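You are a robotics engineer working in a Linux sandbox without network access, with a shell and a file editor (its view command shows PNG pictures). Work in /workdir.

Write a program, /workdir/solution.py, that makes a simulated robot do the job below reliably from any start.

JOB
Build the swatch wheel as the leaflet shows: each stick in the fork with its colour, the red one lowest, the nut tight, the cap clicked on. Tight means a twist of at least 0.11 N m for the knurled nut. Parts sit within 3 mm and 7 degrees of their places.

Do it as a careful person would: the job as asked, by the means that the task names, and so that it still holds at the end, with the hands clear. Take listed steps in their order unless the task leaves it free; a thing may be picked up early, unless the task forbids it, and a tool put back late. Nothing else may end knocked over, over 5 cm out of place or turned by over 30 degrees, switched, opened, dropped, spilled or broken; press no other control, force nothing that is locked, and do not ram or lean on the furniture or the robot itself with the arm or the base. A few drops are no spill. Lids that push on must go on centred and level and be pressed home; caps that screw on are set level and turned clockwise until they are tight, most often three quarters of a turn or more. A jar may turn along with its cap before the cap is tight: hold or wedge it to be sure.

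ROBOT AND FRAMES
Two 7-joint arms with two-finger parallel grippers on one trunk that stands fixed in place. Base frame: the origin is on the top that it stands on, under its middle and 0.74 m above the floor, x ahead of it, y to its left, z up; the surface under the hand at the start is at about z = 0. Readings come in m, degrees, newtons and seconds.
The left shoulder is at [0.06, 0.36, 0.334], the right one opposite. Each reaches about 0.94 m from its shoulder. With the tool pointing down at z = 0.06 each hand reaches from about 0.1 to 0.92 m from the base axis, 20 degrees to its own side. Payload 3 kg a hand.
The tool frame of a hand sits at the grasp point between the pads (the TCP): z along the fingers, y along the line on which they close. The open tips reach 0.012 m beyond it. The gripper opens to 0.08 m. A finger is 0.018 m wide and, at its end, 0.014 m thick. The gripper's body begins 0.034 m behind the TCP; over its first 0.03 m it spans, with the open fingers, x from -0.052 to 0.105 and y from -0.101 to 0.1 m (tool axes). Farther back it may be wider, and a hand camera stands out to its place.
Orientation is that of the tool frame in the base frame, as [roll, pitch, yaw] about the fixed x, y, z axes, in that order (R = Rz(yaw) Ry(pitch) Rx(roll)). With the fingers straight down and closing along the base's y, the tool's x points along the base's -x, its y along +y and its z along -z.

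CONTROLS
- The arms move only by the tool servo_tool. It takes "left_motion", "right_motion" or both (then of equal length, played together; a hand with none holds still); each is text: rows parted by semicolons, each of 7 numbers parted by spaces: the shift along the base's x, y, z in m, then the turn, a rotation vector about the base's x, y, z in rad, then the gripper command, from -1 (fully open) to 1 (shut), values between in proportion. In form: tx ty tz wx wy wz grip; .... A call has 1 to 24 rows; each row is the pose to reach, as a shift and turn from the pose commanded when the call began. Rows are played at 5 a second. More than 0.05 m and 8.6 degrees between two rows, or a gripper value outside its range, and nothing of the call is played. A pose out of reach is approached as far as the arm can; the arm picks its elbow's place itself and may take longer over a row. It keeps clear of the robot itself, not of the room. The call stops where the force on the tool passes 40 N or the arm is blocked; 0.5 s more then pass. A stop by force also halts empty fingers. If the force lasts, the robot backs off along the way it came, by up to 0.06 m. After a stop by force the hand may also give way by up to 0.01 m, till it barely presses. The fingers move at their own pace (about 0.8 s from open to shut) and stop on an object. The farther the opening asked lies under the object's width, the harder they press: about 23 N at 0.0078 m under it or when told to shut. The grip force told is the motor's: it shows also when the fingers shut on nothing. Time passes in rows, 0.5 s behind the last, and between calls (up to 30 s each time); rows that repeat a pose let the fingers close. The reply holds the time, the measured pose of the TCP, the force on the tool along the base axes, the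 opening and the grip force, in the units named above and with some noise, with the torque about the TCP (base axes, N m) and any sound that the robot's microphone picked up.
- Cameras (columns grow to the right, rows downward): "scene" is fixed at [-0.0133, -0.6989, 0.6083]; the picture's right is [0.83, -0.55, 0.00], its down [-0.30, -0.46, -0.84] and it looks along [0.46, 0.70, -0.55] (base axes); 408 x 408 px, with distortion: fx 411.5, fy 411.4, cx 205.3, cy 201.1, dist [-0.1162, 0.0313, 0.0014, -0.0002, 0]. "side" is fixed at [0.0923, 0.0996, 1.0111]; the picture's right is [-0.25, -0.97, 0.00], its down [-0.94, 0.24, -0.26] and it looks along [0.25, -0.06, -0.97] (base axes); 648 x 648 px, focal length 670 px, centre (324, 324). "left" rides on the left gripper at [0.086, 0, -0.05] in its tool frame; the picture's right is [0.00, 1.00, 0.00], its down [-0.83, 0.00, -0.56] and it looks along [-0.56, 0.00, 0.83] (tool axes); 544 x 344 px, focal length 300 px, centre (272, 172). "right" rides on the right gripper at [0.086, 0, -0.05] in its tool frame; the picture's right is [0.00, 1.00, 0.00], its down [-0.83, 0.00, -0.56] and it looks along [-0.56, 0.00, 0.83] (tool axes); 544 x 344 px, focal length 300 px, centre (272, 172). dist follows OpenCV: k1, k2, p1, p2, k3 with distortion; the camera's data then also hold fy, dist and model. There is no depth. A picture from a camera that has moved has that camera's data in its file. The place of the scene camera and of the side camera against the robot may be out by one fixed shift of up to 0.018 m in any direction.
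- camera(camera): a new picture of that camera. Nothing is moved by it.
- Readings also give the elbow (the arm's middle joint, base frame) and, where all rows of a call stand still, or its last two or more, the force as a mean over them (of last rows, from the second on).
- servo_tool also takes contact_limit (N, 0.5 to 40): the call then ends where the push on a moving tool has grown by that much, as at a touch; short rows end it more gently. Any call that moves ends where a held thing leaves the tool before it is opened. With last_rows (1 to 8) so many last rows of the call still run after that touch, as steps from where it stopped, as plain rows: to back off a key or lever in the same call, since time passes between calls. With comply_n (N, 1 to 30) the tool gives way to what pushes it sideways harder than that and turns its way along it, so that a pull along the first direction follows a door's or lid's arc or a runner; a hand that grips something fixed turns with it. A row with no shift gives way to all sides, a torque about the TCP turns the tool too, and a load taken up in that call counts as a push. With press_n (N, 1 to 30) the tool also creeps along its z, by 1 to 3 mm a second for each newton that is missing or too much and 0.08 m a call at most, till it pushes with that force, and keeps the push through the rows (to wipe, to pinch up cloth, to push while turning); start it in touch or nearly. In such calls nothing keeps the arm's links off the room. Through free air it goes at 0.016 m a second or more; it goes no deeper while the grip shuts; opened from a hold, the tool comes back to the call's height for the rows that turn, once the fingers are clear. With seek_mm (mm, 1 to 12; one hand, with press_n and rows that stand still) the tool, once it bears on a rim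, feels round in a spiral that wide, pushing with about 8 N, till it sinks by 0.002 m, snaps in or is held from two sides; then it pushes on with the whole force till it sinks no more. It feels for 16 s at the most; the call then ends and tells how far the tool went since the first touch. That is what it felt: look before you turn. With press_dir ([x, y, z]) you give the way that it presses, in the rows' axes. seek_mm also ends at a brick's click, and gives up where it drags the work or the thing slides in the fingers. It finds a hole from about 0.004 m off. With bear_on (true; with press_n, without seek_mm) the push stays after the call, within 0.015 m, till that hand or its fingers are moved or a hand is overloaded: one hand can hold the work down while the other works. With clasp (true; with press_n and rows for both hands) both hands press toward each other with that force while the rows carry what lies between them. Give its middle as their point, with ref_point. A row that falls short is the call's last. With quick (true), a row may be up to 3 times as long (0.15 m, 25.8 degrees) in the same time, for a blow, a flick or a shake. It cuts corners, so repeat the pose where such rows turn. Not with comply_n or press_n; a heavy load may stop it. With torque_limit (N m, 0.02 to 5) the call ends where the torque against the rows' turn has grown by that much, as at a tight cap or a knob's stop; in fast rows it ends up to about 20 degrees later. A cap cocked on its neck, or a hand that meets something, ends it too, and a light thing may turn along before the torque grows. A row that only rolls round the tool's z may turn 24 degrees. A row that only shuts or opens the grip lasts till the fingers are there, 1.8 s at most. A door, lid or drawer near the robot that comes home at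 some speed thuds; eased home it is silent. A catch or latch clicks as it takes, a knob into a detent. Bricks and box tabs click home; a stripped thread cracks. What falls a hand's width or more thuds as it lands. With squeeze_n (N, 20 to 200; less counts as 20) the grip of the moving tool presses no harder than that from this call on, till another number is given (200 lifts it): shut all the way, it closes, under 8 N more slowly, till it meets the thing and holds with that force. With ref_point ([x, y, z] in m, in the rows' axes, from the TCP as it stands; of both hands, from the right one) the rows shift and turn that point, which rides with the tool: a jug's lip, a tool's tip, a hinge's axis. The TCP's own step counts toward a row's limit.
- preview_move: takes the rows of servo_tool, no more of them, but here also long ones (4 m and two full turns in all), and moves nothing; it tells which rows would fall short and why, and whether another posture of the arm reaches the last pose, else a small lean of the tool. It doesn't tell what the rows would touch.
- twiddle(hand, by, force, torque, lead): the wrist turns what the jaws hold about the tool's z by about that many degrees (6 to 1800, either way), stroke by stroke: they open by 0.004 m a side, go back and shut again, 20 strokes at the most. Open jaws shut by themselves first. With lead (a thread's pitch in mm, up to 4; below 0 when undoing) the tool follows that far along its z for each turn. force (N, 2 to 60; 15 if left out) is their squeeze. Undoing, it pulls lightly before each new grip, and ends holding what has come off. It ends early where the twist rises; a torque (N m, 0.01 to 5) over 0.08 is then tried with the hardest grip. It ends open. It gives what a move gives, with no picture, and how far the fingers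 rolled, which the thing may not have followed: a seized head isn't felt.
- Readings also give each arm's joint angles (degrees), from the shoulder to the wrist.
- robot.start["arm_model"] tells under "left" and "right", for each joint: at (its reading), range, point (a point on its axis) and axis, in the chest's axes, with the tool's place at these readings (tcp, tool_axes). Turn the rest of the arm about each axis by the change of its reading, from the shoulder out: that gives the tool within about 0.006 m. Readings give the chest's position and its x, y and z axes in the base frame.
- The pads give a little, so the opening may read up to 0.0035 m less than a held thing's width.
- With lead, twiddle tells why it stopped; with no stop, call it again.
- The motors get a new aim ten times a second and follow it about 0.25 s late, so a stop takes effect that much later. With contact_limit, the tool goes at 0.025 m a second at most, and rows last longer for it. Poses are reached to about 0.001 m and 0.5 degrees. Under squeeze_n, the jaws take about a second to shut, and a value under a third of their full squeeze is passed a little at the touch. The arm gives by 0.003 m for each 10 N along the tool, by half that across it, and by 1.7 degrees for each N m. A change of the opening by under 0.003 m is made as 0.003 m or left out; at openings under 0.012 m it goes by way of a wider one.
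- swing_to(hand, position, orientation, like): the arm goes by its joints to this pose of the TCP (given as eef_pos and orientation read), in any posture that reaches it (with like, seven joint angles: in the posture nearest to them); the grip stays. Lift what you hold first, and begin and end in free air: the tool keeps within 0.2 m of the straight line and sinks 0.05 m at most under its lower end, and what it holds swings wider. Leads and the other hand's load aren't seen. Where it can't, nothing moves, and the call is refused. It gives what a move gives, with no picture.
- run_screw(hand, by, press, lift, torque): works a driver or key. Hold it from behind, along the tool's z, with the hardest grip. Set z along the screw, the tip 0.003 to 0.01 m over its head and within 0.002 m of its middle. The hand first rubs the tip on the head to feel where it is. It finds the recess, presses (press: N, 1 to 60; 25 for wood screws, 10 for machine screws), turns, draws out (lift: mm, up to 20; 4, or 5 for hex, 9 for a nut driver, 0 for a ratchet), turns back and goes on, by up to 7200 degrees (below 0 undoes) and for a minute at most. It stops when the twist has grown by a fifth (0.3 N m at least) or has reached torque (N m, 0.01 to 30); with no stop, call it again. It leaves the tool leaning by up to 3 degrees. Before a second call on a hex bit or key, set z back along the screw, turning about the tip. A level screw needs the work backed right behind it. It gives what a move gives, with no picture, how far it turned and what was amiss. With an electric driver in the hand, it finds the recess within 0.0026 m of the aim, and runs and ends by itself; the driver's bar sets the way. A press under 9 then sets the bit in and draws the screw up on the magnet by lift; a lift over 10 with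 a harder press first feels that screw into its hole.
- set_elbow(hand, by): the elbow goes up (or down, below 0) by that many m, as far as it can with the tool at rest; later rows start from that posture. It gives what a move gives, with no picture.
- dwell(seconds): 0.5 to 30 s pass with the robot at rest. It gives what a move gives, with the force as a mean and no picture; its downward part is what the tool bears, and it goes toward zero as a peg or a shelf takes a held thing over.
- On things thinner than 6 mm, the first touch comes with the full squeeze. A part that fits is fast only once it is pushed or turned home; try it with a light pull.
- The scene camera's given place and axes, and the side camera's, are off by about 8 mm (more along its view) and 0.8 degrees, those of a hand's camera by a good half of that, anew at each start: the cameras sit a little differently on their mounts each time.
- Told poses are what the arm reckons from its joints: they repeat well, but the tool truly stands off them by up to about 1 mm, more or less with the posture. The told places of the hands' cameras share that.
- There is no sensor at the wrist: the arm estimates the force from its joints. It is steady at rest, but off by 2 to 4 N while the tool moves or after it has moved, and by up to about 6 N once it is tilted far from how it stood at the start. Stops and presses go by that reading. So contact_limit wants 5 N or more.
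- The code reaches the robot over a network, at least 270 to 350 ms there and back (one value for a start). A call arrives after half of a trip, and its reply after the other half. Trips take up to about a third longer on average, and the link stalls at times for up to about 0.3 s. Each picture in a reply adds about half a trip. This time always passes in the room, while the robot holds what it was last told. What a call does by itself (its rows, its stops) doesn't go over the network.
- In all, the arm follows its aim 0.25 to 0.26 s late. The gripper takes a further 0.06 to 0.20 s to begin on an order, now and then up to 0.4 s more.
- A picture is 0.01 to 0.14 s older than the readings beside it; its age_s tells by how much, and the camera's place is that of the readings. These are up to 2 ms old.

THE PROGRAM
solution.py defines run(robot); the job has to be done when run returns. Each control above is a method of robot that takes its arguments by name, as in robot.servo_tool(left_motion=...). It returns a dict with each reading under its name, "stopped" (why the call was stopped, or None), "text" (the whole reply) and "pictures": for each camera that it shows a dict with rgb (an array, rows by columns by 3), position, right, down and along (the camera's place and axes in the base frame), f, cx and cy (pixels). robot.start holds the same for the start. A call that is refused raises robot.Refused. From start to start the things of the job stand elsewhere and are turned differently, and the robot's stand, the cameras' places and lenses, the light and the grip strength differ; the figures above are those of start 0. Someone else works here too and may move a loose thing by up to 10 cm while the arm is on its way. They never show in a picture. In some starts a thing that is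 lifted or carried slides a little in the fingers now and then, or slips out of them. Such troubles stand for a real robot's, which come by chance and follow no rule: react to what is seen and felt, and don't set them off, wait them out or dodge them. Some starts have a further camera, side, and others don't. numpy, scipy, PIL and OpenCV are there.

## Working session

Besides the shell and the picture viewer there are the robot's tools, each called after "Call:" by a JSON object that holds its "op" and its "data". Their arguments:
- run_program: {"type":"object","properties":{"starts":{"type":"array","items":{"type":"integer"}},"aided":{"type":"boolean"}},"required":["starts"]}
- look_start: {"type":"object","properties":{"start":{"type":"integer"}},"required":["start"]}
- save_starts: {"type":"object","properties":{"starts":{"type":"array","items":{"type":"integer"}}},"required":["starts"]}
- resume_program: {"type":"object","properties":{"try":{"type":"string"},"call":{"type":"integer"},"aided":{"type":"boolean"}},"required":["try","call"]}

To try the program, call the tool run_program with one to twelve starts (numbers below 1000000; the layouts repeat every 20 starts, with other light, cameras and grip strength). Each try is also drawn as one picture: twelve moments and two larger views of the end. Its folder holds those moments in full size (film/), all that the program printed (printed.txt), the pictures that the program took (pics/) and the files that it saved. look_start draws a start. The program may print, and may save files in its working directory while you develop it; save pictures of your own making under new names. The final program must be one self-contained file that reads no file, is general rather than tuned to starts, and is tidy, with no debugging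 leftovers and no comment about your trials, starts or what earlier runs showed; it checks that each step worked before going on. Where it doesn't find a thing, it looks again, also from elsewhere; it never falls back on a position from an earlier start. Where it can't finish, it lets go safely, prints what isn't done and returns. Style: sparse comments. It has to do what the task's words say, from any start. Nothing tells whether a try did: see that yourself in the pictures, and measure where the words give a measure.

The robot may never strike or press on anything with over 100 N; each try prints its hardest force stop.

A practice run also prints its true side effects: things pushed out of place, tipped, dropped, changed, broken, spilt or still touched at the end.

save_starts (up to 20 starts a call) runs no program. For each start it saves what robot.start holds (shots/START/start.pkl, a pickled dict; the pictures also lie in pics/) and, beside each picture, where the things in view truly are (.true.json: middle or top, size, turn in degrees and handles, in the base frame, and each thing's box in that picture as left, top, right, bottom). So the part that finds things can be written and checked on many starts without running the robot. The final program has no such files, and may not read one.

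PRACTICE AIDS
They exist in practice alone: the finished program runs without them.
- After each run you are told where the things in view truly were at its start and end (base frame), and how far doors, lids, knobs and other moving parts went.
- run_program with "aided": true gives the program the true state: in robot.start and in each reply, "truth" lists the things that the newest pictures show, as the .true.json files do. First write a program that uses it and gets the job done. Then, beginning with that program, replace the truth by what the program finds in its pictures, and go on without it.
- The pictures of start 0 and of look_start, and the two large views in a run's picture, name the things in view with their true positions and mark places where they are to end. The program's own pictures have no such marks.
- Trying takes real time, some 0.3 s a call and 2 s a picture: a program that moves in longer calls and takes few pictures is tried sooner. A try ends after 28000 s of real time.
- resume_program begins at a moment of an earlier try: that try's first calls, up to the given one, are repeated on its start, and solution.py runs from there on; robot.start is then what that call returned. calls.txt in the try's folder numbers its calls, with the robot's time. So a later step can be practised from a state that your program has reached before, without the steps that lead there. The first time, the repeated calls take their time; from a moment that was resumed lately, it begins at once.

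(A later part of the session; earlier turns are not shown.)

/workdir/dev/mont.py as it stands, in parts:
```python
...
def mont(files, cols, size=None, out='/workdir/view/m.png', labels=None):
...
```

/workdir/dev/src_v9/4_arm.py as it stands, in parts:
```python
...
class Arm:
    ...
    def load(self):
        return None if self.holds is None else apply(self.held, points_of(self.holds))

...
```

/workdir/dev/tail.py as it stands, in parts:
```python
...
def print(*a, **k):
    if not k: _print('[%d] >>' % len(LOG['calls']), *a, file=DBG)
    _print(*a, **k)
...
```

```bash
cd /workdir && cat src/5_look.py; ls runs/055_start224/pics | wc -l; ls runs/055_start224/pics | (head -30; echo ...; tail -24) | tr '\n' ' '; cat dev/off.py dev/tail.py dev/mont.py
```

```text
VANTAGES = [(0.33, 0.33, 30), (0.30, 0.05, 30), (0.22, 0.22, 40), (0.42, 0.36, 22), (0.25, 0.42, 36), (0.42, 0.1, 22)]
CALIBRATION_VIEWS = [(0, 29, 0.36, 0), (0, 29, 0.2, 0.04), (-20, 0, 0.18, 0), (-90, 10, 0.19, 0), (-170, 0, 0.18, 0),
                     (-190, 20, 0.22, -0.04), (-190, 20, 0.38, 0.08)]
STRAY_STANCES = grid(np.linspace(-0.015, 0.05, 5), (0, -60, 60))


class Lookout:
    """Finds things with the hands' cameras and notes their places in the room."""

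    def __init__(self, room):
        self.room, self.arms = room, room.arms
        self.doubted = set()  # what has to be looked at again before its pose is used

    def view_from(self, arm, eye, yaw, lean):
        """A list with the view from there, or an empty one if the arm cannot get there."""
        T = turn('z', yaw) @ pointing_down(lean)
        try:
            self.room.go(arm, shift(*(eye - apply(T, arm.mount[:3, 3]))) @ T)
        except Trouble:
            dbg('view left out')
            return []
        arm.move(opening=None if arm.holds else 0.08)
        return [arm.look()]

    def overviews(self, vantages=VANTAGES):
        for (x, y, lean), arm in itertools.product(vantages, self.arms):
            yield from self.view_from(arm, np.array([x, y * arm.outward, 0.5]), 0, lean)

    def views_of(self, point, height, count, best_lean=28):
        """Views of a point from several sides, from about this height."""
        options, sides = [], []
        for arm, yaw, lean in itertools.product(self.arms, range(0, 360, 45), (28, 10, 45)):
            T = turn('z', yaw) @ pointing_down(lean)
            axis = (T @ arm.mount)[:3, 2]
            eye = point + axis * (height - point[2]) / axis[2]
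            found = self.room.reach(arm, [shift(*(eye - apply(T, arm.mount[:3, 3]))) @ T], 0.08)
            if found and found[1] < 3 and not self.hidden(point, eye):
                cost = found[1] + abs(lean - best_lean) / 30 + 0.3 * (arm is not self.room.last)
                options.append((cost, arm, eye, yaw, lean))
        for cost, arm, eye, yaw, lean in sorted(options, key=lambda o: o[0]):
            if len(sides) < count and (cost < 2 or not sides) and all(abs(wrap(yaw - side)) > 60 for side in sides):
                for view in self.view_from(arm, eye, yaw, lean):
                    sides.append(yaw)
                    yield view

    def hidden(self, point, eye):
        return self.room.leaflet is not None and self.room.leaflet_gap(np.linspace(point, eye, 60)).min() < 0.008

    def survey(self):
        room = self.room
        for arm in self.arms:
            if arm.aim[2, 3] < 0.39:
                arm.move(shift(-0.03, 0, 0.39 - arm.aim[2, 3]) @ arm.aim)
        views, more = [], self.overviews()
        for view in more:
            if not any(v.arm is view.arm for v in views):
                cast = np.median(view.rgb.reshape(-1, 3), 0) / TABLE_TINT
                view.arm.gains = (cast.mean() / cast).astype(np.float32)
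            views.append(view)
            bases = [b for b in map(find_base, views[::-1]) if b is not None] if len(views) >= 4 else []
            if bases:
                break
        else:
            raise Trouble('the base is nowhere to be seen')
        room.base = placed((*bases[0][:2, 3], 0), yaw_of(bases[0]))
        room.leaflet = find_leaflet(views, room.base)
        near = [view for arm in self.arms[::-1] for view in self.calibrate(arm, views)]
        room.leaflet = find_leaflet(views, room.base)
        dbg('leaflet', room.leaflet[:3, 3], yaw_of(room.leaflet))
        self.take_stock(views, near, more)

    def take_stock(self, views, near, more):
        """Finds the sticks and the parts in the overviews, with more of them while any is missing."""
        def add(new):
            sightings.extend((length(v.eye - T[:3, 3]), T, colour) for v in new for T, colour, _ in find_sticks(v))
            return self.name_sticks(sightings)

        sightings = []
        far = add(views)
        self.name_parts(views + near)
        while len(self.room.loose) < len(PARTS):
            view = next(more, None)
            if view is None:
                break
            views.append(view)
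            far = add([view])
            self.name_parts(views + near)
        for _ in range(3):
            if len(far):
                far = add(self.views_of(far[length(far - far[0]) < 0.21].mean(0), 0.28, 1))
        dbg('found', len(far), *['%s %s' % (c, (T[:3, 3] * 1e3).round()) for c, T in self.room.loose.items()])

    def calibrate(self, arm, far_views):
        """Works out where the camera truly sits on the hand, from views of the base. Gives the new ones."""
        told = arm.mount

        def misses(x):
            rows = [x[:3] / 0.01, x[3:6] / 0.015, x[8:9] / 0.0002]
            for tool, base in seen:
                error = inv(placed(x[6:9], x[9])) @ tool @ nudged(told, x) @ base
                far = length(base[:3, 3]) ** 2
                rows += [error[:3, 3] / (0.0003 + far * np.array([0.003, 0.003, 0.008])),
                         rotvec(error) / (0.015, 0.015, 0.003)]
            return np.concatenate(rows)

        def close_views():
            for yaw, lean, height, aside in CALIBRATION_VIEWS:
                behind = height * np.tan(np.radians(29 - lean))
                eye = apply(placed(self.room.base[:3, 3], yaw * arm.outward), (-behind, aside * arm.outward, height))
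                for view in self.view_from(arm, eye, yaw * arm.outward, lean):
                    taken.append(view)
                    yield view

        for _ in range(3):
            seen, taken, arm.mount = [], [], told
            for view in itertools.chain([v for v in far_views if v.arm is arm], close_views()):
                base = find_base(view)
                if base is None and seen:
                    base, share = find_base_near(view, self.room.base, loose=True)
                    base = base if share > 0.7 else None
                if base is not None:
                    seen.append((view.tool, inv(view.camera) @ base))
                    fit = least_squares(misses, np.r_[np.zeros(6), self.room.base[:3, 3], yaw_of(self.room.base)],
                                        loss='soft_l1', x_scale=[0.001] * 9 + [0.1])
                    arm.mount, self.room.base = nudged(told, fit.x), placed((*fit.x[6:8], 0), fit.x[9])
            if len(seen) >= 5:
                dbg('calibration', arm.side, fit.x[:9] * 1e3, '\n', fit.fun[7:].reshape(-1, 6))
                if abs(fit.fun[7:]).max() < 8:
                    arm.finger_margin = 6
                    return taken
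            far_views = []
            self.seek_base()
        raise Trouble('the %s camera could not be calibrated' % arm.side)

    def seek_base(self):
        room = self.room
        for view in self.overviews(VANTAGES[1:] + VANTAGES[:1]):
            base = find_base(view)
            if base is None and room.stack:
                base, share = find_base_near(view, room.base, room.seats, reach=0.105)
                base = base if share > 0.7 else None
            if base is not None:
                room.base = placed((*base[:2, 3], 0), yaw_of(base))
                self.doubted.discard('base')
                return
        raise Trouble('the base is nowhere to be seen')

    def name_sticks(self, sightings):
        """Gives each stick in the racks the colour that fits it best. Tells which were seen from afar only."""
        room, groups = self.room, []
        for distance, stick, colour in sorted(sightings, key=lambda s: s[0]):
            middle = apply(stick, STICK_MIDDLE)
            same = [group for group in groups if length(apply(group[1], STICK_MIDDLE) - middle) < 0.014]
            if same:
                np.minimum(same[0][2], colour_gaps(colour), out=same[0][2])
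            elif not self.behind_leaflet(stick[:3, 3]):
                groups.append((distance, stick, np.minimum(colour_gaps(colour), 0.6)))
        groups = [group for group in groups
                  if any(0.02 < apart(group[1], T) < 0.07 and group[1][:3, 0] @ T[:3, 0] > 0.99 for _, T, _ in groups)]
        room.racks = [stick for _, stick, _ in groups]
        room.loose = {name: T for name, T in room.loose.items() if name in PROFILES}
        gaps = np.reshape([group[2] for group in groups], (-1, len(ORDER)))
        room.loose.update({ORDER[j]: room.racks[i] for i, j in zip(*linear_sum_assignment(gaps)) if gaps[i, j] < 0.45})
        return np.array([apply(stick, STICK_MIDDLE) for distance, stick, _ in groups if distance > 0.36])

    def behind_leaflet(self, point):
        if self.room.leaflet is None:
            return False
        x, y, _ = apply(inv(self.room.leaflet), point)
        return x > -0.005 and abs(y) < LEAFLET_W / 2 + 0.005

    def on_bare_top(self, view, point):
        room, line = self.room, np.linspace(point, view.eye, 120)
        low = line - (0, 0, 0.006)
        gap = np.min([room.wheel_gap(line), room.sticks_gap(low, room.loose_sticks()) - 0.002, room.racks_gap(low)])
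        return (gap > 0.003 and not self.hidden(point, view.eye) and length(point[:2]) > 0.05 and
                -0.05 < point[0] < 0.72 and all(length(point[:2] - a.shoulder[:2]) > 0.095 for a in self.arms))

    def name_parts(self, views, kinds=tuple(PROFILES)):
        found = [f for view in views for f in find_parts(view, partial(self.on_bare_top, view))]
        others = [middle_of(kind, T) for kind, T in self.room.loose.items() if kind in PROFILES and kind not in kinds]
        for kind in kinds:
            same = [(share, T) for share, T, k in found
                    if k == kind and share > 0.45 and all(length(middle_of(kind, T) - P) > 0.014 for P in others)]
            votes = [sum(s ** 2 for s, U in same if length(middle_of(kind, T) - middle_of(kind, U)) < 0.01) + share
                     for share, T in same]
            if same:
                self.note(kind, same[int(np.argmax(votes))][1])

    def note(self, name, T):
        self.room.loose[name] = T
        self.doubted.discard(name)
        if name == 'cap' or (name in PROFILES and not is_upright(T)):
            self.doubted.add(name)

    def spot_stick(self, colour, view):
        """Looks for a stick among those of a picture that are not accounted for, and then at it from near by."""
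        def is_new(point):
            known = any(behind_stick(point, view.eye, T, 0.005) for T in room.placed_sticks() + room.loose_sticks())
            return not known and not self.hidden(point[0], view.eye)

        room, k = self.room, ORDER.index(colour)
        found = [f for f in find_sticks(view, STRAY_STANCES, is_new, 0.6) if colour_gaps(f[1])[k] < 0.45]
        for guess, _, _ in sorted(found, key=lambda f: colour_gaps(f[1])[k] - f[2])[:2]:
            views = [view] + list(self.views_of(middle_of(colour, guess), 0.22, 2, 10))
            T, share = locate_stick(views, guess)
            gaps = [colour_gaps(tint) for tint in (tip_colour(v, T) for v in views) if tint is not None]
            dbg('spot', colour, T[:3, 3] * 1e3, T[:3, 0], T[:3, 2], share, np.array([(g[k], g[room.stack:].min()) for g in gaps]).ravel())
            if len(views) > 1 and share > 0.55 and any(g[k] < min(0.35, g[room.stack:].min() + 0.03) for g in gaps):
                room.loose[colour] = T
                return

    def spot_part(self, kind, views):
        """Looks for a part that has come to lie on the wheel or on a rack, and then at it from near by."""
        def is_new(view, point):
            below = view.at_level(point, 0.0)
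            tips = [T @ shift(0.093) for T in room.placed_sticks() + room.loose_sticks()]
            return not self.hidden(below, view.eye) and not any(behind_stick(below[None], view.eye, T) for T in tips)

        room = self.room
        fits = [settle_part([view] + [v for v in views if v is not view], kind, guess)
                for view in views for guess in find_stray_parts(view, kind, is_new)]
        dbg('strays', *[(round(s, 2), (T[:3, 3] * 1e3).round()) for T, s in sorted(fits, key=lambda f: -f[1])[:5]])
        guess, share = max(fits, key=lambda f: f[1], default=(None, 0))
        near = list(self.views_of(middle_of(kind, guess), 0.17, 3, 10)) if share > 0.5 else []
        if len(near) > 1:
            T, share = settle_part(near, kind, guess)
            dbg('spot', kind, middle_of(kind, T) * 1e3, T[:3, 2], share)
            if share > 0.5:
                self.note(kind, T)

    def search(self, name, point=None):
        """Looks for a thing round a point, then all over."""
        self.room.loose.pop(name, None)
        for views in ([] if point is None else self.views_of(point, 0.3, 3), self.overviews()):
            seen = []
            for view in views:
                seen.append(view)
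                if name in COLOURS:
                    self.spot_stick(name, view)
                else:
                    self.name_parts([view], [name])
                if name in self.room.loose:
                    break
            if name in PROFILES and name not in self.room.loose:
                self.spot_part(name, seen)
            if name in self.room.loose:
                dbg('search found', name, self.room.loose[name][:3, 3] * 1e3)
                return
        raise Trouble('the %s is nowhere to be seen' % title(name))

    def examine(self, kind):
        """Settles how a part rests, from close views of several sides."""
        views = list(self.views_of(middle_of(kind, self.room.loose[kind]), 0.14, 3))
        self.name_parts(views, [kind])
        point, level = middle_of(kind, self.room.loose[kind]), footing(kind, self.room.loose[kind])[2, 3]
        stances = stances_of(kind, point, level * (level > 0.003))
        guesses = [T for view in views for _, T in locate_part(view, kind, stances)]
        fits = [[locate_part(view, kind, [T])[0] for view in views] for T in guesses]
        best = max(fits, key=lambda each: sum(q + upright_bonus(kind, T) for q, T in each), default=[(0, None)])
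        quality, T = max(best, key=lambda f: f[0])
        dbg('examine', kind, T is None or (T[:3, 3] * 1e3, T[:3, 2]), np.array([np.mean([q for q, _ in f]) for f in fits]))
        if quality < 0.35:
            raise Trouble('the %s is not where it was' % kind)
        self.room.loose[kind] = T
        self.doubted.discard(kind)

    def sight_base(self, view, sticks=()):
        """The base as this picture shows it, behind the placed sticks and these."""
        room = self.room
        sticks = room.seats + [inv(room.base) @ T for T in sticks]
        spread, yaw = (0.003, 0.003, 0.001, 0.03, 0.03, 0.12), yaw_of(room.base)
        base, share = fit_outline([view], partial(base_outline, sticks=sticks), room.base, spread, (5, 3, 2, 1.5))
        if share < 0.75:
            moved, moved_share = find_base_near(view, room.base, sticks)
            dbg('base moved?', share, moved_share)
            if moved_share > share + 0.12:
                base, share, yaw = moved, moved_share, yaw_of(moved)
        dbg('base', base[:3, 3] * 1e3, np.degrees(rotvec(inv(room.base) @ base)), share)
        if share < 0.5:
            self.doubted.add('base')
            raise Trouble('the base is not where it was')
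        room.base = placed((*base[:2, 3], 0), yaw)
        return base

    def sight(self, view, name, reach):
        """Checks that a loose thing is within reach of where it was, and refines its pose."""
        guess = self.room.loose[name]
        if name in COLOURS:
            T, share = fit_outline([view], stick_outline, guess, (0.003, 0.003, 0.0005, 0.2, 0.2, 2), (8, 5, 3, 2, 1.5))
            dbg('stick', name, (inv(guess) @ T)[:3, 3] * 1e3, share, tip_colour(view, T))
        else:
            share, T = locate_part(view, name, [guess], reach)[0]
            dbg('part', name, T[:3, 3] * 1e3, (T - guess)[:3, 3] * 1e3, share)
        if share < (0.45 if name in COLOURS else 0.35):
            raise Trouble('the %s is not where it was' % title(name))
        self.room.loose[name] = T

    def check_colour(self, view, colour):
        room, tint = self.room, tip_colour(view, self.room.loose[colour])
        if tint is not None and is_flat(room.loose[colour]):
            gaps = dict(zip(ORDER[room.stack:], colour_gaps(tint)[room.stack:]))
            seen = min(gaps, key=gaps.get)
            if gaps[colour] > gaps[seen] + 0.1:
                room.loose[seen] = room.loose.pop(colour)
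                raise Trouble('the stick that was taken for %s is %s' % (colour, seen))

    def height_on_pin(self, kind, view):
        height, share = part_on_pin(view, kind, self.sight_base(view))
        dbg('on pin', kind, height * 1e3, share)
        return height if share > 0.45 and height > HOME_LEVEL[kind] - 0.003 else None

    def ring_is_down(self, view, doubt):
        """Whether the held stick's ring has come down with the hand, rather than being held up by the pin."""
        stick, pivot = view.tool @ view.arm.held, inv(view.arm.held)[0, 3]
        changes = grid(np.r_[-2:4, 10:30], np.arange(-3, 4) * 0.001)
        poses = [stick @ shift(pivot) @ turn('y', angle) @ shift(slide - pivot) for angle, slide in changes]
        outline = ring_outline(view.eye_in(stick))
        scores = outline_scores(view, outline[length(outline[:, :2]) > 0.004], poses)
        dbg('tipped', changes[scores.argmax()] * (1, 1e3), scores[changes[:, 0] < 4].max(), scores[changes[:, 0] > 4].max())
        return scores[changes[:, 0] < 4].max() > scores.max() - doubt

    def sight_held(self, view):
        """Updates the pose of what the hand holds, as it may have slid or tipped. Gives the share met."""
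        arm = view.arm
        name, guess = arm.holds, view.tool @ arm.held
        if name in COLOURS:
            outline_from, pads = ring_outline, apply(arm.held, (inv(arm.held)[0, 3], 0, 0))
            firm, free = (0.0003, 0.001, 0.0002, 0.5, 0.3, 1), (0.003, 0.001, 0.002, 1, 3, 1)
            slides = grid(np.arange(-20, 21) * 0.001, (-0.002, 0, 0.002), np.arange(-24, 25, 1.5))
        else:
            outline_from, pads = partial(part_outline, name), middle_of(name, arm.held)
            firm, free = (0.0003, 0.0005, 0.0002, 0.1, 0.2, 0.01), (0.002, 0.0005, 0.002, 0.3, 5, 0.01)
            slides = grid(np.arange(-14, 15) * 0.0006, np.arange(-3, 8) * 0.001, np.arange(-24, 25, 6))
        outline = outline_from(view.eye_in(guess))
        outline = outline[view.colours(apply(guess, outline[:, :3]))[1]]
        poses = [view.tool @ shift(*(pads + (x, 0, z))) @ turn('y', a) @ shift(*-pads) @ arm.held for x, z, a in slides]
        scores = outline_scores(view, outline, poses) - 0.05 * length(slides / (0.02, 0.008, 24))
        kept, kept_share = fit_outline([view], outline_from, guess, firm)
        moved, moved_share = fit_outline([view], outline_from, poses[scores.argmax()], free)
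        before, after = (view.project(apply(T, outline[:, :3])) for T in (guess, moved))
        pixels = abs(after - before)[:, 1].mean()
        slid = moved_share > max(0.55, kept_share + (-0.05 if pixels > 2.5 else 0.18))
        dbg('held', name, *[v for U, s in ((kept, kept_share), (moved, moved_share)) for v in ((inv(guess) @ U)[:3, 3] * 1e3, np.degrees(rotvec(inv(guess) @ U)), s)], pixels, 'SLID' * int(slid))
        T, share = (moved, moved_share) if slid else (kept, kept_share)
        if share > 0.35:
            arm.held = inv(view.tool) @ T
        return share


312
000_left.json 000_left.png 000_right.json 000_right.png 000_scene.json 000_scene.png 000_side.json 000_side.png 007_left.json 007_left.png 012_right.json 012_right.png 017_left.json 017_left.png 022_right.json 022_right.png 026_right.json 026_right.png 029_right.json 029_right.png 033_right.json 033_right.png 037_right.json 037_right.png 041_right.json 041_right.png 044_right.json 044_right.png 048_right.json 048_right.png ... import sys,glob,pickle,time,types; sys.path.insert(0,'/workdir/dev')
import numpy as np, cv2
dbg=dbg_view=lambda *a,**k:None
for f in sorted(glob.glob('/workdir/src/[1-8]*.py')): exec(compile(open(f).read(),f,'exec'))
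from data import survey,truth,start
from mont import mont
np.set_printoptions(precision=2,suppress=True,linewidth=170)
def told_pose(r,side):
    T=shift(*r[side+'_eef_pos']); T[:3,:3]=Rotation.from_euler('xyz',r[side+'_orientation'],degrees=True).as_matrix(); return T
def told_cam(p):
    T=shift(*p['position']); T[:3,:3]=Rotation.from_matrix(np.c_[p['right'],p['down'],p['along']]).as_matrix(); return T
def old_views(log):
    arms={}; out=[]
    for l in log:
        side=l['side']; pic=l['pic'] if 'pic' in l else l['pictures'][side]; T=told_pose(l['arm'],side)
        if side not in arms:
            m=np.median(pic['rgb'].reshape(-1,3),0)/TABLE_TINT
            arms[side]=types.SimpleNamespace(mount=inv(T)@told_cam(pic),gains=(m.mean()/m).astype('float32'),finger_margin=50,side=side)
        a=arms[side]; a.pose=T; a.width=l['arm'][side+'_gripper_width']; out.append(View(pic,a))
    return out
def draw(view,items,k=1,crop=None,rot=True):
    im=cv2.resize((255*(np.clip(view.image(),0,255)/255)**.8).astype('uint8')[:,:,::-1],None,fx=k,fy=k,interpolation=cv2.INTER_CUBIC)
    for P,col in items:
        for u,v in (view.project(P)+.5)*k-.5:
            if 0<=u<im.shape[1]-1 and 0<=v<im.shape[0]-1: im[int(round(v)),int(round(u))]=col
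    if crop is not None:
        u,v=((view.project(np.array(crop[0]))+.5)*k).astype(int); im=cv2.getRectSubPix(im,crop[1],(float(u),float(v)))
    return cv2.rotate(im,cv2.ROTATE_180) if rot else im
def run_dir(n): return sorted(glob.glob('/workdir/runs/%s*'%n))[-1]
def load(n):
    L=pickle.load(open(run_dir(n)+'/log.pkl','rb')); V=[]
    last={v['side']:v for v in L['views']}
    for v in L['views']:
        a=types.SimpleNamespace(side=v['side'],pose=v['tool'],width=v['width'],mount=last[v['side']]['mount'],gains=last[v['side']]['gains'],finger_margin=6)
        w=View(L['calls'][v['call']][2]['pictures'][v['side']],a); w.tag=v['tag']; w.call=v['call']; V.append(w)
    return L,V
def pts(T,o): return apply(T,o[:,:3])
def show(V,idx,cols=3,k=1,out='/workdir/view/a.png'):
    mont([draw(V[i],[]) for i in idx],cols,None if cols<=3 else (1632//cols,1032//cols),out,['%d %s'%(i,V[i].tag) for i in idx])
def recal(L,V,B=None,upto=None,verbose=False):
    B=L['base'] if B is None else B
    for side in ('left','right'):
        W=[v for v in V if v.arm.side==side]; seen=[]
        for v in W:
            if upto is not None and v.call>upto: continue
            b,sh=fit_base(v,B,loose=True)
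            if sh>.75 and v.colours(pts(b,base_outline(v,b,())))[1].mean()>.55: seen.append((v.tool,inv(v.camera)@b))
        told=W[0].arm.mount
        def misses(x):
            rows=[x[:3]/.01,x[3:6]/.015,x[8:9]/.0002]
            for tool,base in seen:
                e=inv(placed(x[6:9],x[9]))@tool@nudged(told,x)@base; far=length(base[:3,3])**2
                rows+=[e[:3,3]/(.0003+far*np.array([.003,.003,.008])),rotvec(e)/(.015,.015,.003)]
            return np.concatenate(rows)
        f=least_squares(misses,np.r_[np.zeros(6),B[:3,3],yaw_of(B)],loss='soft_l1',x_scale=[.001]*9+[.1])
        if verbose: print(side,len(seen),f.x[:9]*1e3,'cost %.1f'%f.cost)
        for v in W: v.arm.mount=nudged(told,f.x)
    return placed((*f.x[6:8],0),f.x[9])
def zoom(v,c,outl,size=270,span=.04):
    k=size/(span*300/length(v.eye-c)); im=draw(v,[],k,(c,(size,size)),rot=False)
    for P,col in outl:
        for u in (v.project(P)-v.project(c))*k+(size-1)/2: cv2.circle(im,tuple(int(round(a)) for a in u),1,col,-1)
    return cv2.rotate(im,cv2.ROTATE_180)
def zpart(v,kind,T,**k): return zoom(v,middle_of(kind,T),[(pts(T,part_outline(kind,v.eye_in(T))),(0,0,255))],**k)
def states(n):
    L,V=load(n); S=pickle.load(open(run_dir(n)+'/states.pkl','rb'))
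    for v,s in zip(V,S): v.s=types.SimpleNamespace(**s); v.run=n; v.arm.holds,v.arm.held=s['holds'],s['held']
    return L,V
RUNS=['036_start101','036_start102','036_start105','036_start115']+['038_start%d'%s for s in (103,106,107,108,109,110,111)]
def dataset(f='/workdir/dev/held.pkl'):
    out=[]
    for d in pickle.load(open(f,'rb')):
        v=object.__new__(View); v.__dict__.update(d); out.append(v)
    return out
def job_at(run,label,L=None):
    import io
    L=L or pickle.load(open(run_dir(run)+'/log.pkl','rb')); rb=types.SimpleNamespace(start=L['start'],Refused=KeyError)
    class U(pickle.Unpickler):
        def persistent_load(s,p): return rb if p=='robot' else globals()[p]
    job=U(io.BytesIO(L['snaps'][label][2])).load(); fresh=Job(rb)
    for a,b in list(zip(fresh.room.arms,job.room.arms))+[(getattr(fresh,n),getattr(job,n)) for n in ('room','lookout','planner')]+[(fresh,job)]:
        for k,v in a.__dict__.items(): b.__dict__.setdefault(k,v)
    return job
def desc(p): return p and '%s%d%s@%.0f(%.1f)'%(p.arm.side[0],p.grasp.lean,'s'*p.grasp.shallow,p.grasp.pose[0,3]*1e3,p.cost)
Grasp.__new__.__defaults__=(None,)


import pickle, sys, time, traceback
np.set_printoptions(precision=2, suppress=True, linewidth=200)
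LOG = dict(calls=[], views=[])
import io
DBG = io.StringIO()
_print = print
def print(*a, **k):
    if not k: _print('[%d] >>' % len(LOG['calls']), *a, file=DBG)
    _print(*a, **k)
def dbg(*a):
    print('[%d]' % len(LOG['calls']), *[round(v, 4) if isinstance(v, float) else v for v in a], file=DBG)
def dbg_view(v):
    f = sys._getframe(2)
    LOG['views'].append(dict(call=len(LOG['calls']) - 1, side=v.arm.side, tool=v.tool, width=v.width, mount=v.arm.mount, gains=v.arm.gains, tag='%s:%d' % (f.f_code.co_name, f.f_lineno)))
    dbg('view', len(LOG['views']) - 1, f.f_code.co_name)
class Recorder:
    def __init__(s, robot, start):
        s.robot, s.Refused, s.start = robot, robot.Refused, start
        LOG['start'] = start
    def __getattr__(s, name):
        def call(**kw):
            try: r = getattr(s.robot, name)(**kw)
            except s.Refused as e: r = str(e)
            LOG['calls'].append((name, kw, r))
            if isinstance(r, str): raise s.Refused(r)
            return r
        return call
class _P(pickle.Pickler):
    def persistent_id(s, o):
        if isinstance(o, Recorder): return 'robot'
        if isinstance(o, type) and o.__name__ in ('Job', 'Arm', 'Room', 'View', 'Lookout', 'Planner', 'Grasp', 'Plan'): return o.__name__
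    def reducer_override(s, o):
        if type(o).__name__ in ('Job', 'Arm', 'Room', 'View', 'Lookout', 'Planner'): return object.__new__, (type(o),), o.__dict__
        return NotImplemented
def freeze(job):
    f = io.BytesIO(); _P(f).dump(job); return f.getvalue()
def thaw(data, robot):
    class U(pickle.Unpickler):
        def persistent_load(s, p): return robot if p == 'robot' else globals()[p]
    return U(io.BytesIO(data)).load()
LOG['snaps'] = {}
def snap(job, name):
    LOG['snaps'][name] = (len(LOG['calls']), len(LOG['views']), freeze(job)); dbg('==== STEP', name)
_attempt, _steps, _init = Job.attempt, Job.steps, Job.__init__
def label(step):
    w = step.title.split()
    return {'find': 'survey', 'lay': 'ready ' + w[2], 'fit': w[2], 'tighten': 'tighten', 'click': 'press', 'clear': 'end'}[w[0]]
def attempt(self, step):
    snap(self, label(step)); return _attempt(self, step)
Job.attempt = attempt
_run = run
def run(robot):
    old = pickle.load(open(REPLAY[0], 'rb')) if REPLAY else None
    rec = Recorder(robot, old['start'] if old else robot.start)
    if old:
        n, nv, data = old['snaps'][REPLAY[1]]
        LOG['calls'], LOG['views'] = old['calls'][:n], old['views'][:nv]
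        def init(self, robot):
            _init(self, robot); other = thaw(data, robot)
            for a, b in list(zip(self.room.arms, other.room.arms)) + [(getattr(self, n), getattr(other, n)) for n in ('room', 'lookout', 'planner')]:
                for k, v in a.__dict__.items(): b.__dict__.setdefault(k, v)
            self.__dict__.update(other.__dict__)
        def steps(self):
            S = list(_steps(self)); names = [label(s) for s in S]
            S = S[names.index(REPLAY[1]):]
            return [s for s in S[:globals().get('STEPS', 99)]]
        Job.__init__, Job.steps = init, steps
    try: _run(rec)
    except Exception: print(traceback.format_exc()[-600:])
    finally:
        pickle.dump(LOG, open('log.pkl', 'wb')); open('dbg.txt', 'w').write(DBG.getvalue())
        print('calls', len(LOG['calls']), 'views', len(LOG['views']), 'cpu', round(time.process_time()))
Grasp.__new__.__defaults__=(None,)
import sys, cv2, numpy as np
def mont(files, cols, size=None, out='/workdir/view/m.png', labels=None):
    ims=[]
    for i,f in enumerate(files):
        im=cv2.imread(f) if isinstance(f,str) else f
        if size: im=cv2.resize(im,size,interpolation=cv2.INTER_AREA if size[0]<im.shape[1] else cv2.INTER_CUBIC)
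        im=im.copy()
        if labels: cv2.putText(im,str(labels[i]),(4,16),0,0.55,(0,255,255),1,cv2.LINE_AA)
        ims.append(im)
    while len(ims)%cols: ims.append(np.zeros_like(ims[0]))
    cv2.imwrite(out,np.vstack([np.hstack(ims[i:i+cols]) for i in range(0,len(ims),cols)]))
```

```bash
cd /workdir && ls runs/055_start224/pics/*.png | xargs -n1 basename | tr '\n' ' ' | cut -c1-2400; echo; python3 - <<'E'
import sys,glob; sys.path.insert(0,'dev')
from mont import mont
f=sorted(glob.glob('runs/055_start224/pics/*.png'))
g=[x for x in f if int(x.split('/')[-1][:3])>=540][-12:]
mont(g,3,None,'view/a.png',[x.split('/')[-1] for x in g])
E
cat runs/055_start224/pics/606_*.json | head -c 900
```

```text
000_left.png 000_right.png 000_scene.png 000_side.png 007_left.png 012_right.png 017_left.png 022_right.png 026_right.png 029_right.png 033_right.png 037_right.png 041_right.png 044_right.png 048_right.png 056_left.png 059_left.png 063_left.png 067_left.png 071_left.png 074_left.png 078_left.png 085_right.png 091_left.png 095_left.png 097_left.png 116_right.png 122_right.png 128_right.png 132_right.png 138_right.png 144_right.png 152_left.png 154_left.png 162_left.png 164_left.png 172_left.png 179_right.png 181_right.png 189_right.png 191_right.png 194_right.png 198_right.png 202_right.png 204_right.png 211_right.png 213_right.png 217_right.png 221_right.png 224_right.png 227_right.png 234_right.png 236_right.png 240_right.png 244_right.png 247_right.png 249_right.png 257_right.png 259_right.png 262_right.png 266_right.png 270_right.png 272_right.png 279_right.png 281_right.png 284_right.png 289_right.png 292_right.png 294_right.png 301_right.png 303_right.png 307_right.png 311_right.png 314_right.png 316_right.png 324_right.png 326_right.png 329_right.png 333_right.png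 336_right.png 338_right.png 346_right.png 348_right.png 351_right.png 355_right.png 358_right.png 360_right.png 368_right.png 370_right.png 373_right.png 377_right.png 380_right.png 382_right.png 390_right.png 392_right.png 395_right.png 399_right.png 405_left.png 408_left.png 415_left.png 417_left.png 420_left.png 424_left.png 431_right.png 433_right.png 440_right.png 442_right.png 445_right.png 449_right.png 456_left.png 458_left.png 466_left.png 468_left.png 472_left.png 476_left.png 479_left.png 481_left.png 488_left.png 490_left.png 497_left.png 500_left.png 502_left.png 509_left.png 511_left.png 518_left.png 521_left.png 526_left.png 530_left.png 534_left.png 539_left.png 543_left.png 547_left.png 552_left.png 556_left.png 560_left.png 565_left.png 569_left.png 573_left.png 577_left.png 582_left.png 586_left.png 590_left.png 594_left.png 599_left.png 605_right.png 609_right.png 614_right.png 619_right.png 624_right.png 629_right.png 636_right.png 640_right.png 646_right.png 651_right.png 656_right.png 661_right.png 
cat: 'runs/055_start224/pics/606_*.json': No such file or directory
```

View /workdir/view/a.png

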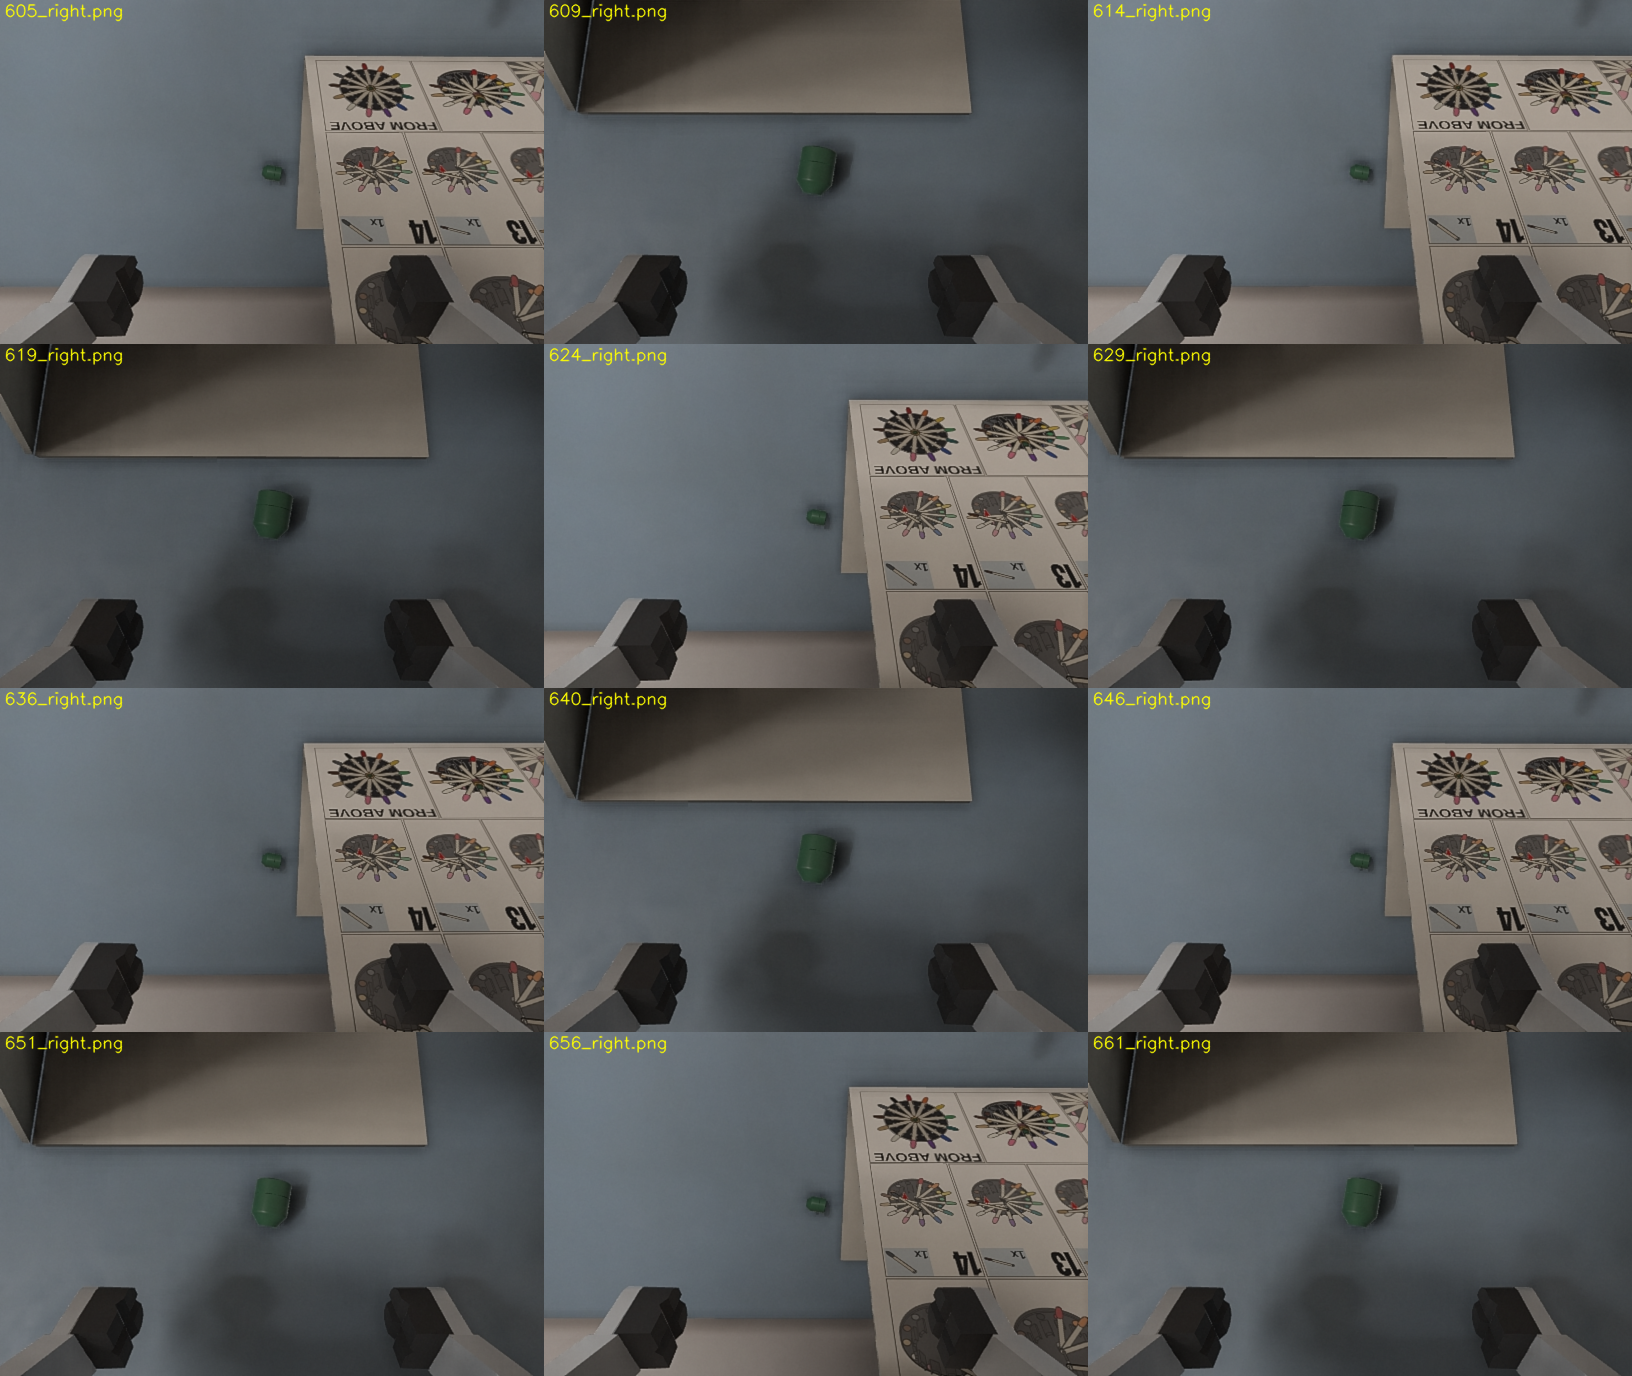

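```bash
cd /workdir
cat src/2_view.py | head -70; cat runs/055_start224/pics/609_right.json; echo; ls -d runs/*start{4,104,124,204} ; python3 - <<'E'
import pickle
W=pickle.load(open('dev/world.pkl','rb')); print(type(W)); print(W[4])
E
```

```text
class View:
    """A picture of a hand camera, with the tool's pose at that moment."""

    def __init__(self, picture, arm):
        self.arm, self.tool, self.width = arm, arm.pose.copy(), arm.width
        self.rgb = np.asarray(picture['rgb'], np.float32)
        self.focal = np.array([picture['f'], picture.get('fy') or picture['f']], float)
        self.centre = np.array([picture['cx'], picture['cy']], float) - 0.5
        self.dist = np.array(picture['dist'] if picture.get('dist') is not None else np.zeros(5), float)

    @property
    def camera(self):
        return self.tool @ self.arm.mount

    @property
    def eye(self):
        return self.camera[:3, 3]

    def eye_in(self, T):
        return apply(inv(T), self.eye)

    def at_level(self, point, z):
        """The point of that level which shows in the same pixel."""
        return self.eye + (point - self.eye) * (self.eye[2] - z) / (self.eye[2] - point[2])

    def project(self, points):
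        P = apply(inv(self.camera), points)
        xy = np.clip(P[..., :2] / np.maximum(P[..., 2:], 1e-3), -20, 20)
        if self.dist.any():
            k1, k2, p1, p2, k3 = self.dist
            r2 = np.minimum((xy ** 2).sum(-1, keepdims=True), 1.5)
            xy = xy * (1 + r2 * (k1 + r2 * (k2 + r2 * k3)) + 2 * (xy @ [[p2], [p1]])) + r2 * [p2, p1]
        return xy * self.focal + self.centre

    def image(self, blur=0.0):
        """The picture with the camera's colour cast taken out."""
        rgb = self.rgb * self.arm.gains
        return cv2.GaussianBlur(rgb, (0, 0), blur) if blur > 0.3 else rgb

    def open_area(self):
        """1 where the fingers are not in the way."""
        mask = np.ones(self.rgb.shape[:2], np.float32)
        w = self.width / 2
        for side in (-1, 1):
            corners = np.vstack([grid((-0.0105, 0.0105), (w - 0.0005, w + 0.016), [0.013]),
                                 grid((-0.012, 0.012), (w - 0.0005, w + 0.034), [-0.035])])
            uv = self.project(apply(self.tool, corners * [1, side, 1]))
            hull = cv2.convexHull(uv.round().astype(np.int32))
            cv2.fillConvexPoly(mask, hull, 0)
            cv2.polylines(mask, [hull], True, 0, self.arm.finger_margin)
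        mask[:3] = mask[-3:] = mask[:, :3] = mask[:, -3:] = 0
        return mask

    def colours(self, points, blur=0.0):
        """The colours at these points, and whether they are in sight."""
        uv = self.project(points)
        return sample(self.image(blur), uv), sample(self.open_area(), uv) > 0.5

    def plan(self, z, cell):
        """The picture laid out on the level z: its points, their colours and which are in sight."""
        axis = self.camera[:3, 2]
        height = self.eye[2] - z
        middle = self.eye[:2] + axis[:2] * height / max(-axis[2], 0.5)
        low = np.maximum(middle - 1.4 * height, (-0.15, -0.72))
        high = np.minimum(middle + 1.4 * height, (0.85, 0.82))
        x, y = np.meshgrid(np.arange(low[0], high[0], cell), np.arange(low[1], high[1], cell), indexing='ij')
        points = np.stack([x, y, np.full_like(x, z)], -1)
        return (points,) + self.colours(points, 0.4 * cell * self.focal[0] / height)


{"position": [0.605, -0.2834, 0.1447], "right": [1.0, -0.0026, 0.0036], "down": [-0.0019, -0.9821, -0.1885], "along": [0.0041, 0.1885, -0.9821], "f": 300.0, "cx": 272.0, "cy": 172.0, "age_s": 0.102}
runs/009_start4
runs/038_start104
runs/039_start104
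runs/049_start124
runs/050_start124
runs/051_start124
runs/052_start204
<class 'dict'>
{'base': array([[-9.99989869e-01,  3.20810957e-03,  3.15752221e-03,
         3.22995994e-01],
       [-3.22806154e-03, -9.99974729e-01, -6.33418920e-03,
        -5.13374741e-02],
       [ 3.13712165e-03, -6.34431771e-03,  9.99974954e-01,
         2.48633888e-05],
       [ 0.00000000e+00,  0.00000000e+00,  0.00000000e+00,
         1.00000000e+00]]), 'leaf': array([[ 1.        ,  0.        ,  0.        ,  0.49499599],
       [ 0.        ,  1.        ,  0.        , -0.02133747],
       [ 0.        ,  0.        ,  1.        ,  0.        ],
       [ 0.        ,  0.        ,  0.        ,  1.        ]]), 'cap': array([[ 4.46324213e-05,  9.62923219e-01,  2.69775596e-01,
         5.53908458e-01],
       [-1.42215800e-04,  2.69775600e-01, -9.62923208e-01,
        -2.99510423e-01],
       [-9.99999989e-01,  4.61124198e-06,  1.48983634e-04,
         8.46990860e-03],
       [ 0.00000000e+00,  0.00000000e+00,  0.00000000e+00,
         1.00000000e+00]])}
```

```bash
cd /workdir && python3 - <<'E'
import sys,glob; sys.path.insert(0,'dev')
from mont import mont
f=sorted(glob.glob('runs/055_start224/pics/*.png'))
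g=[x for x in f if x.split('/')[-1][:3] in ('012','022','116','122','128','132')]+['runs/055_start224/pics/000_side.png','runs/055_start224/pics/000_scene.png']
mont(g,3,(544,344),'view/a.png',[x.split('/')[-1] for x in g])
E
```

```text
(no output)
```

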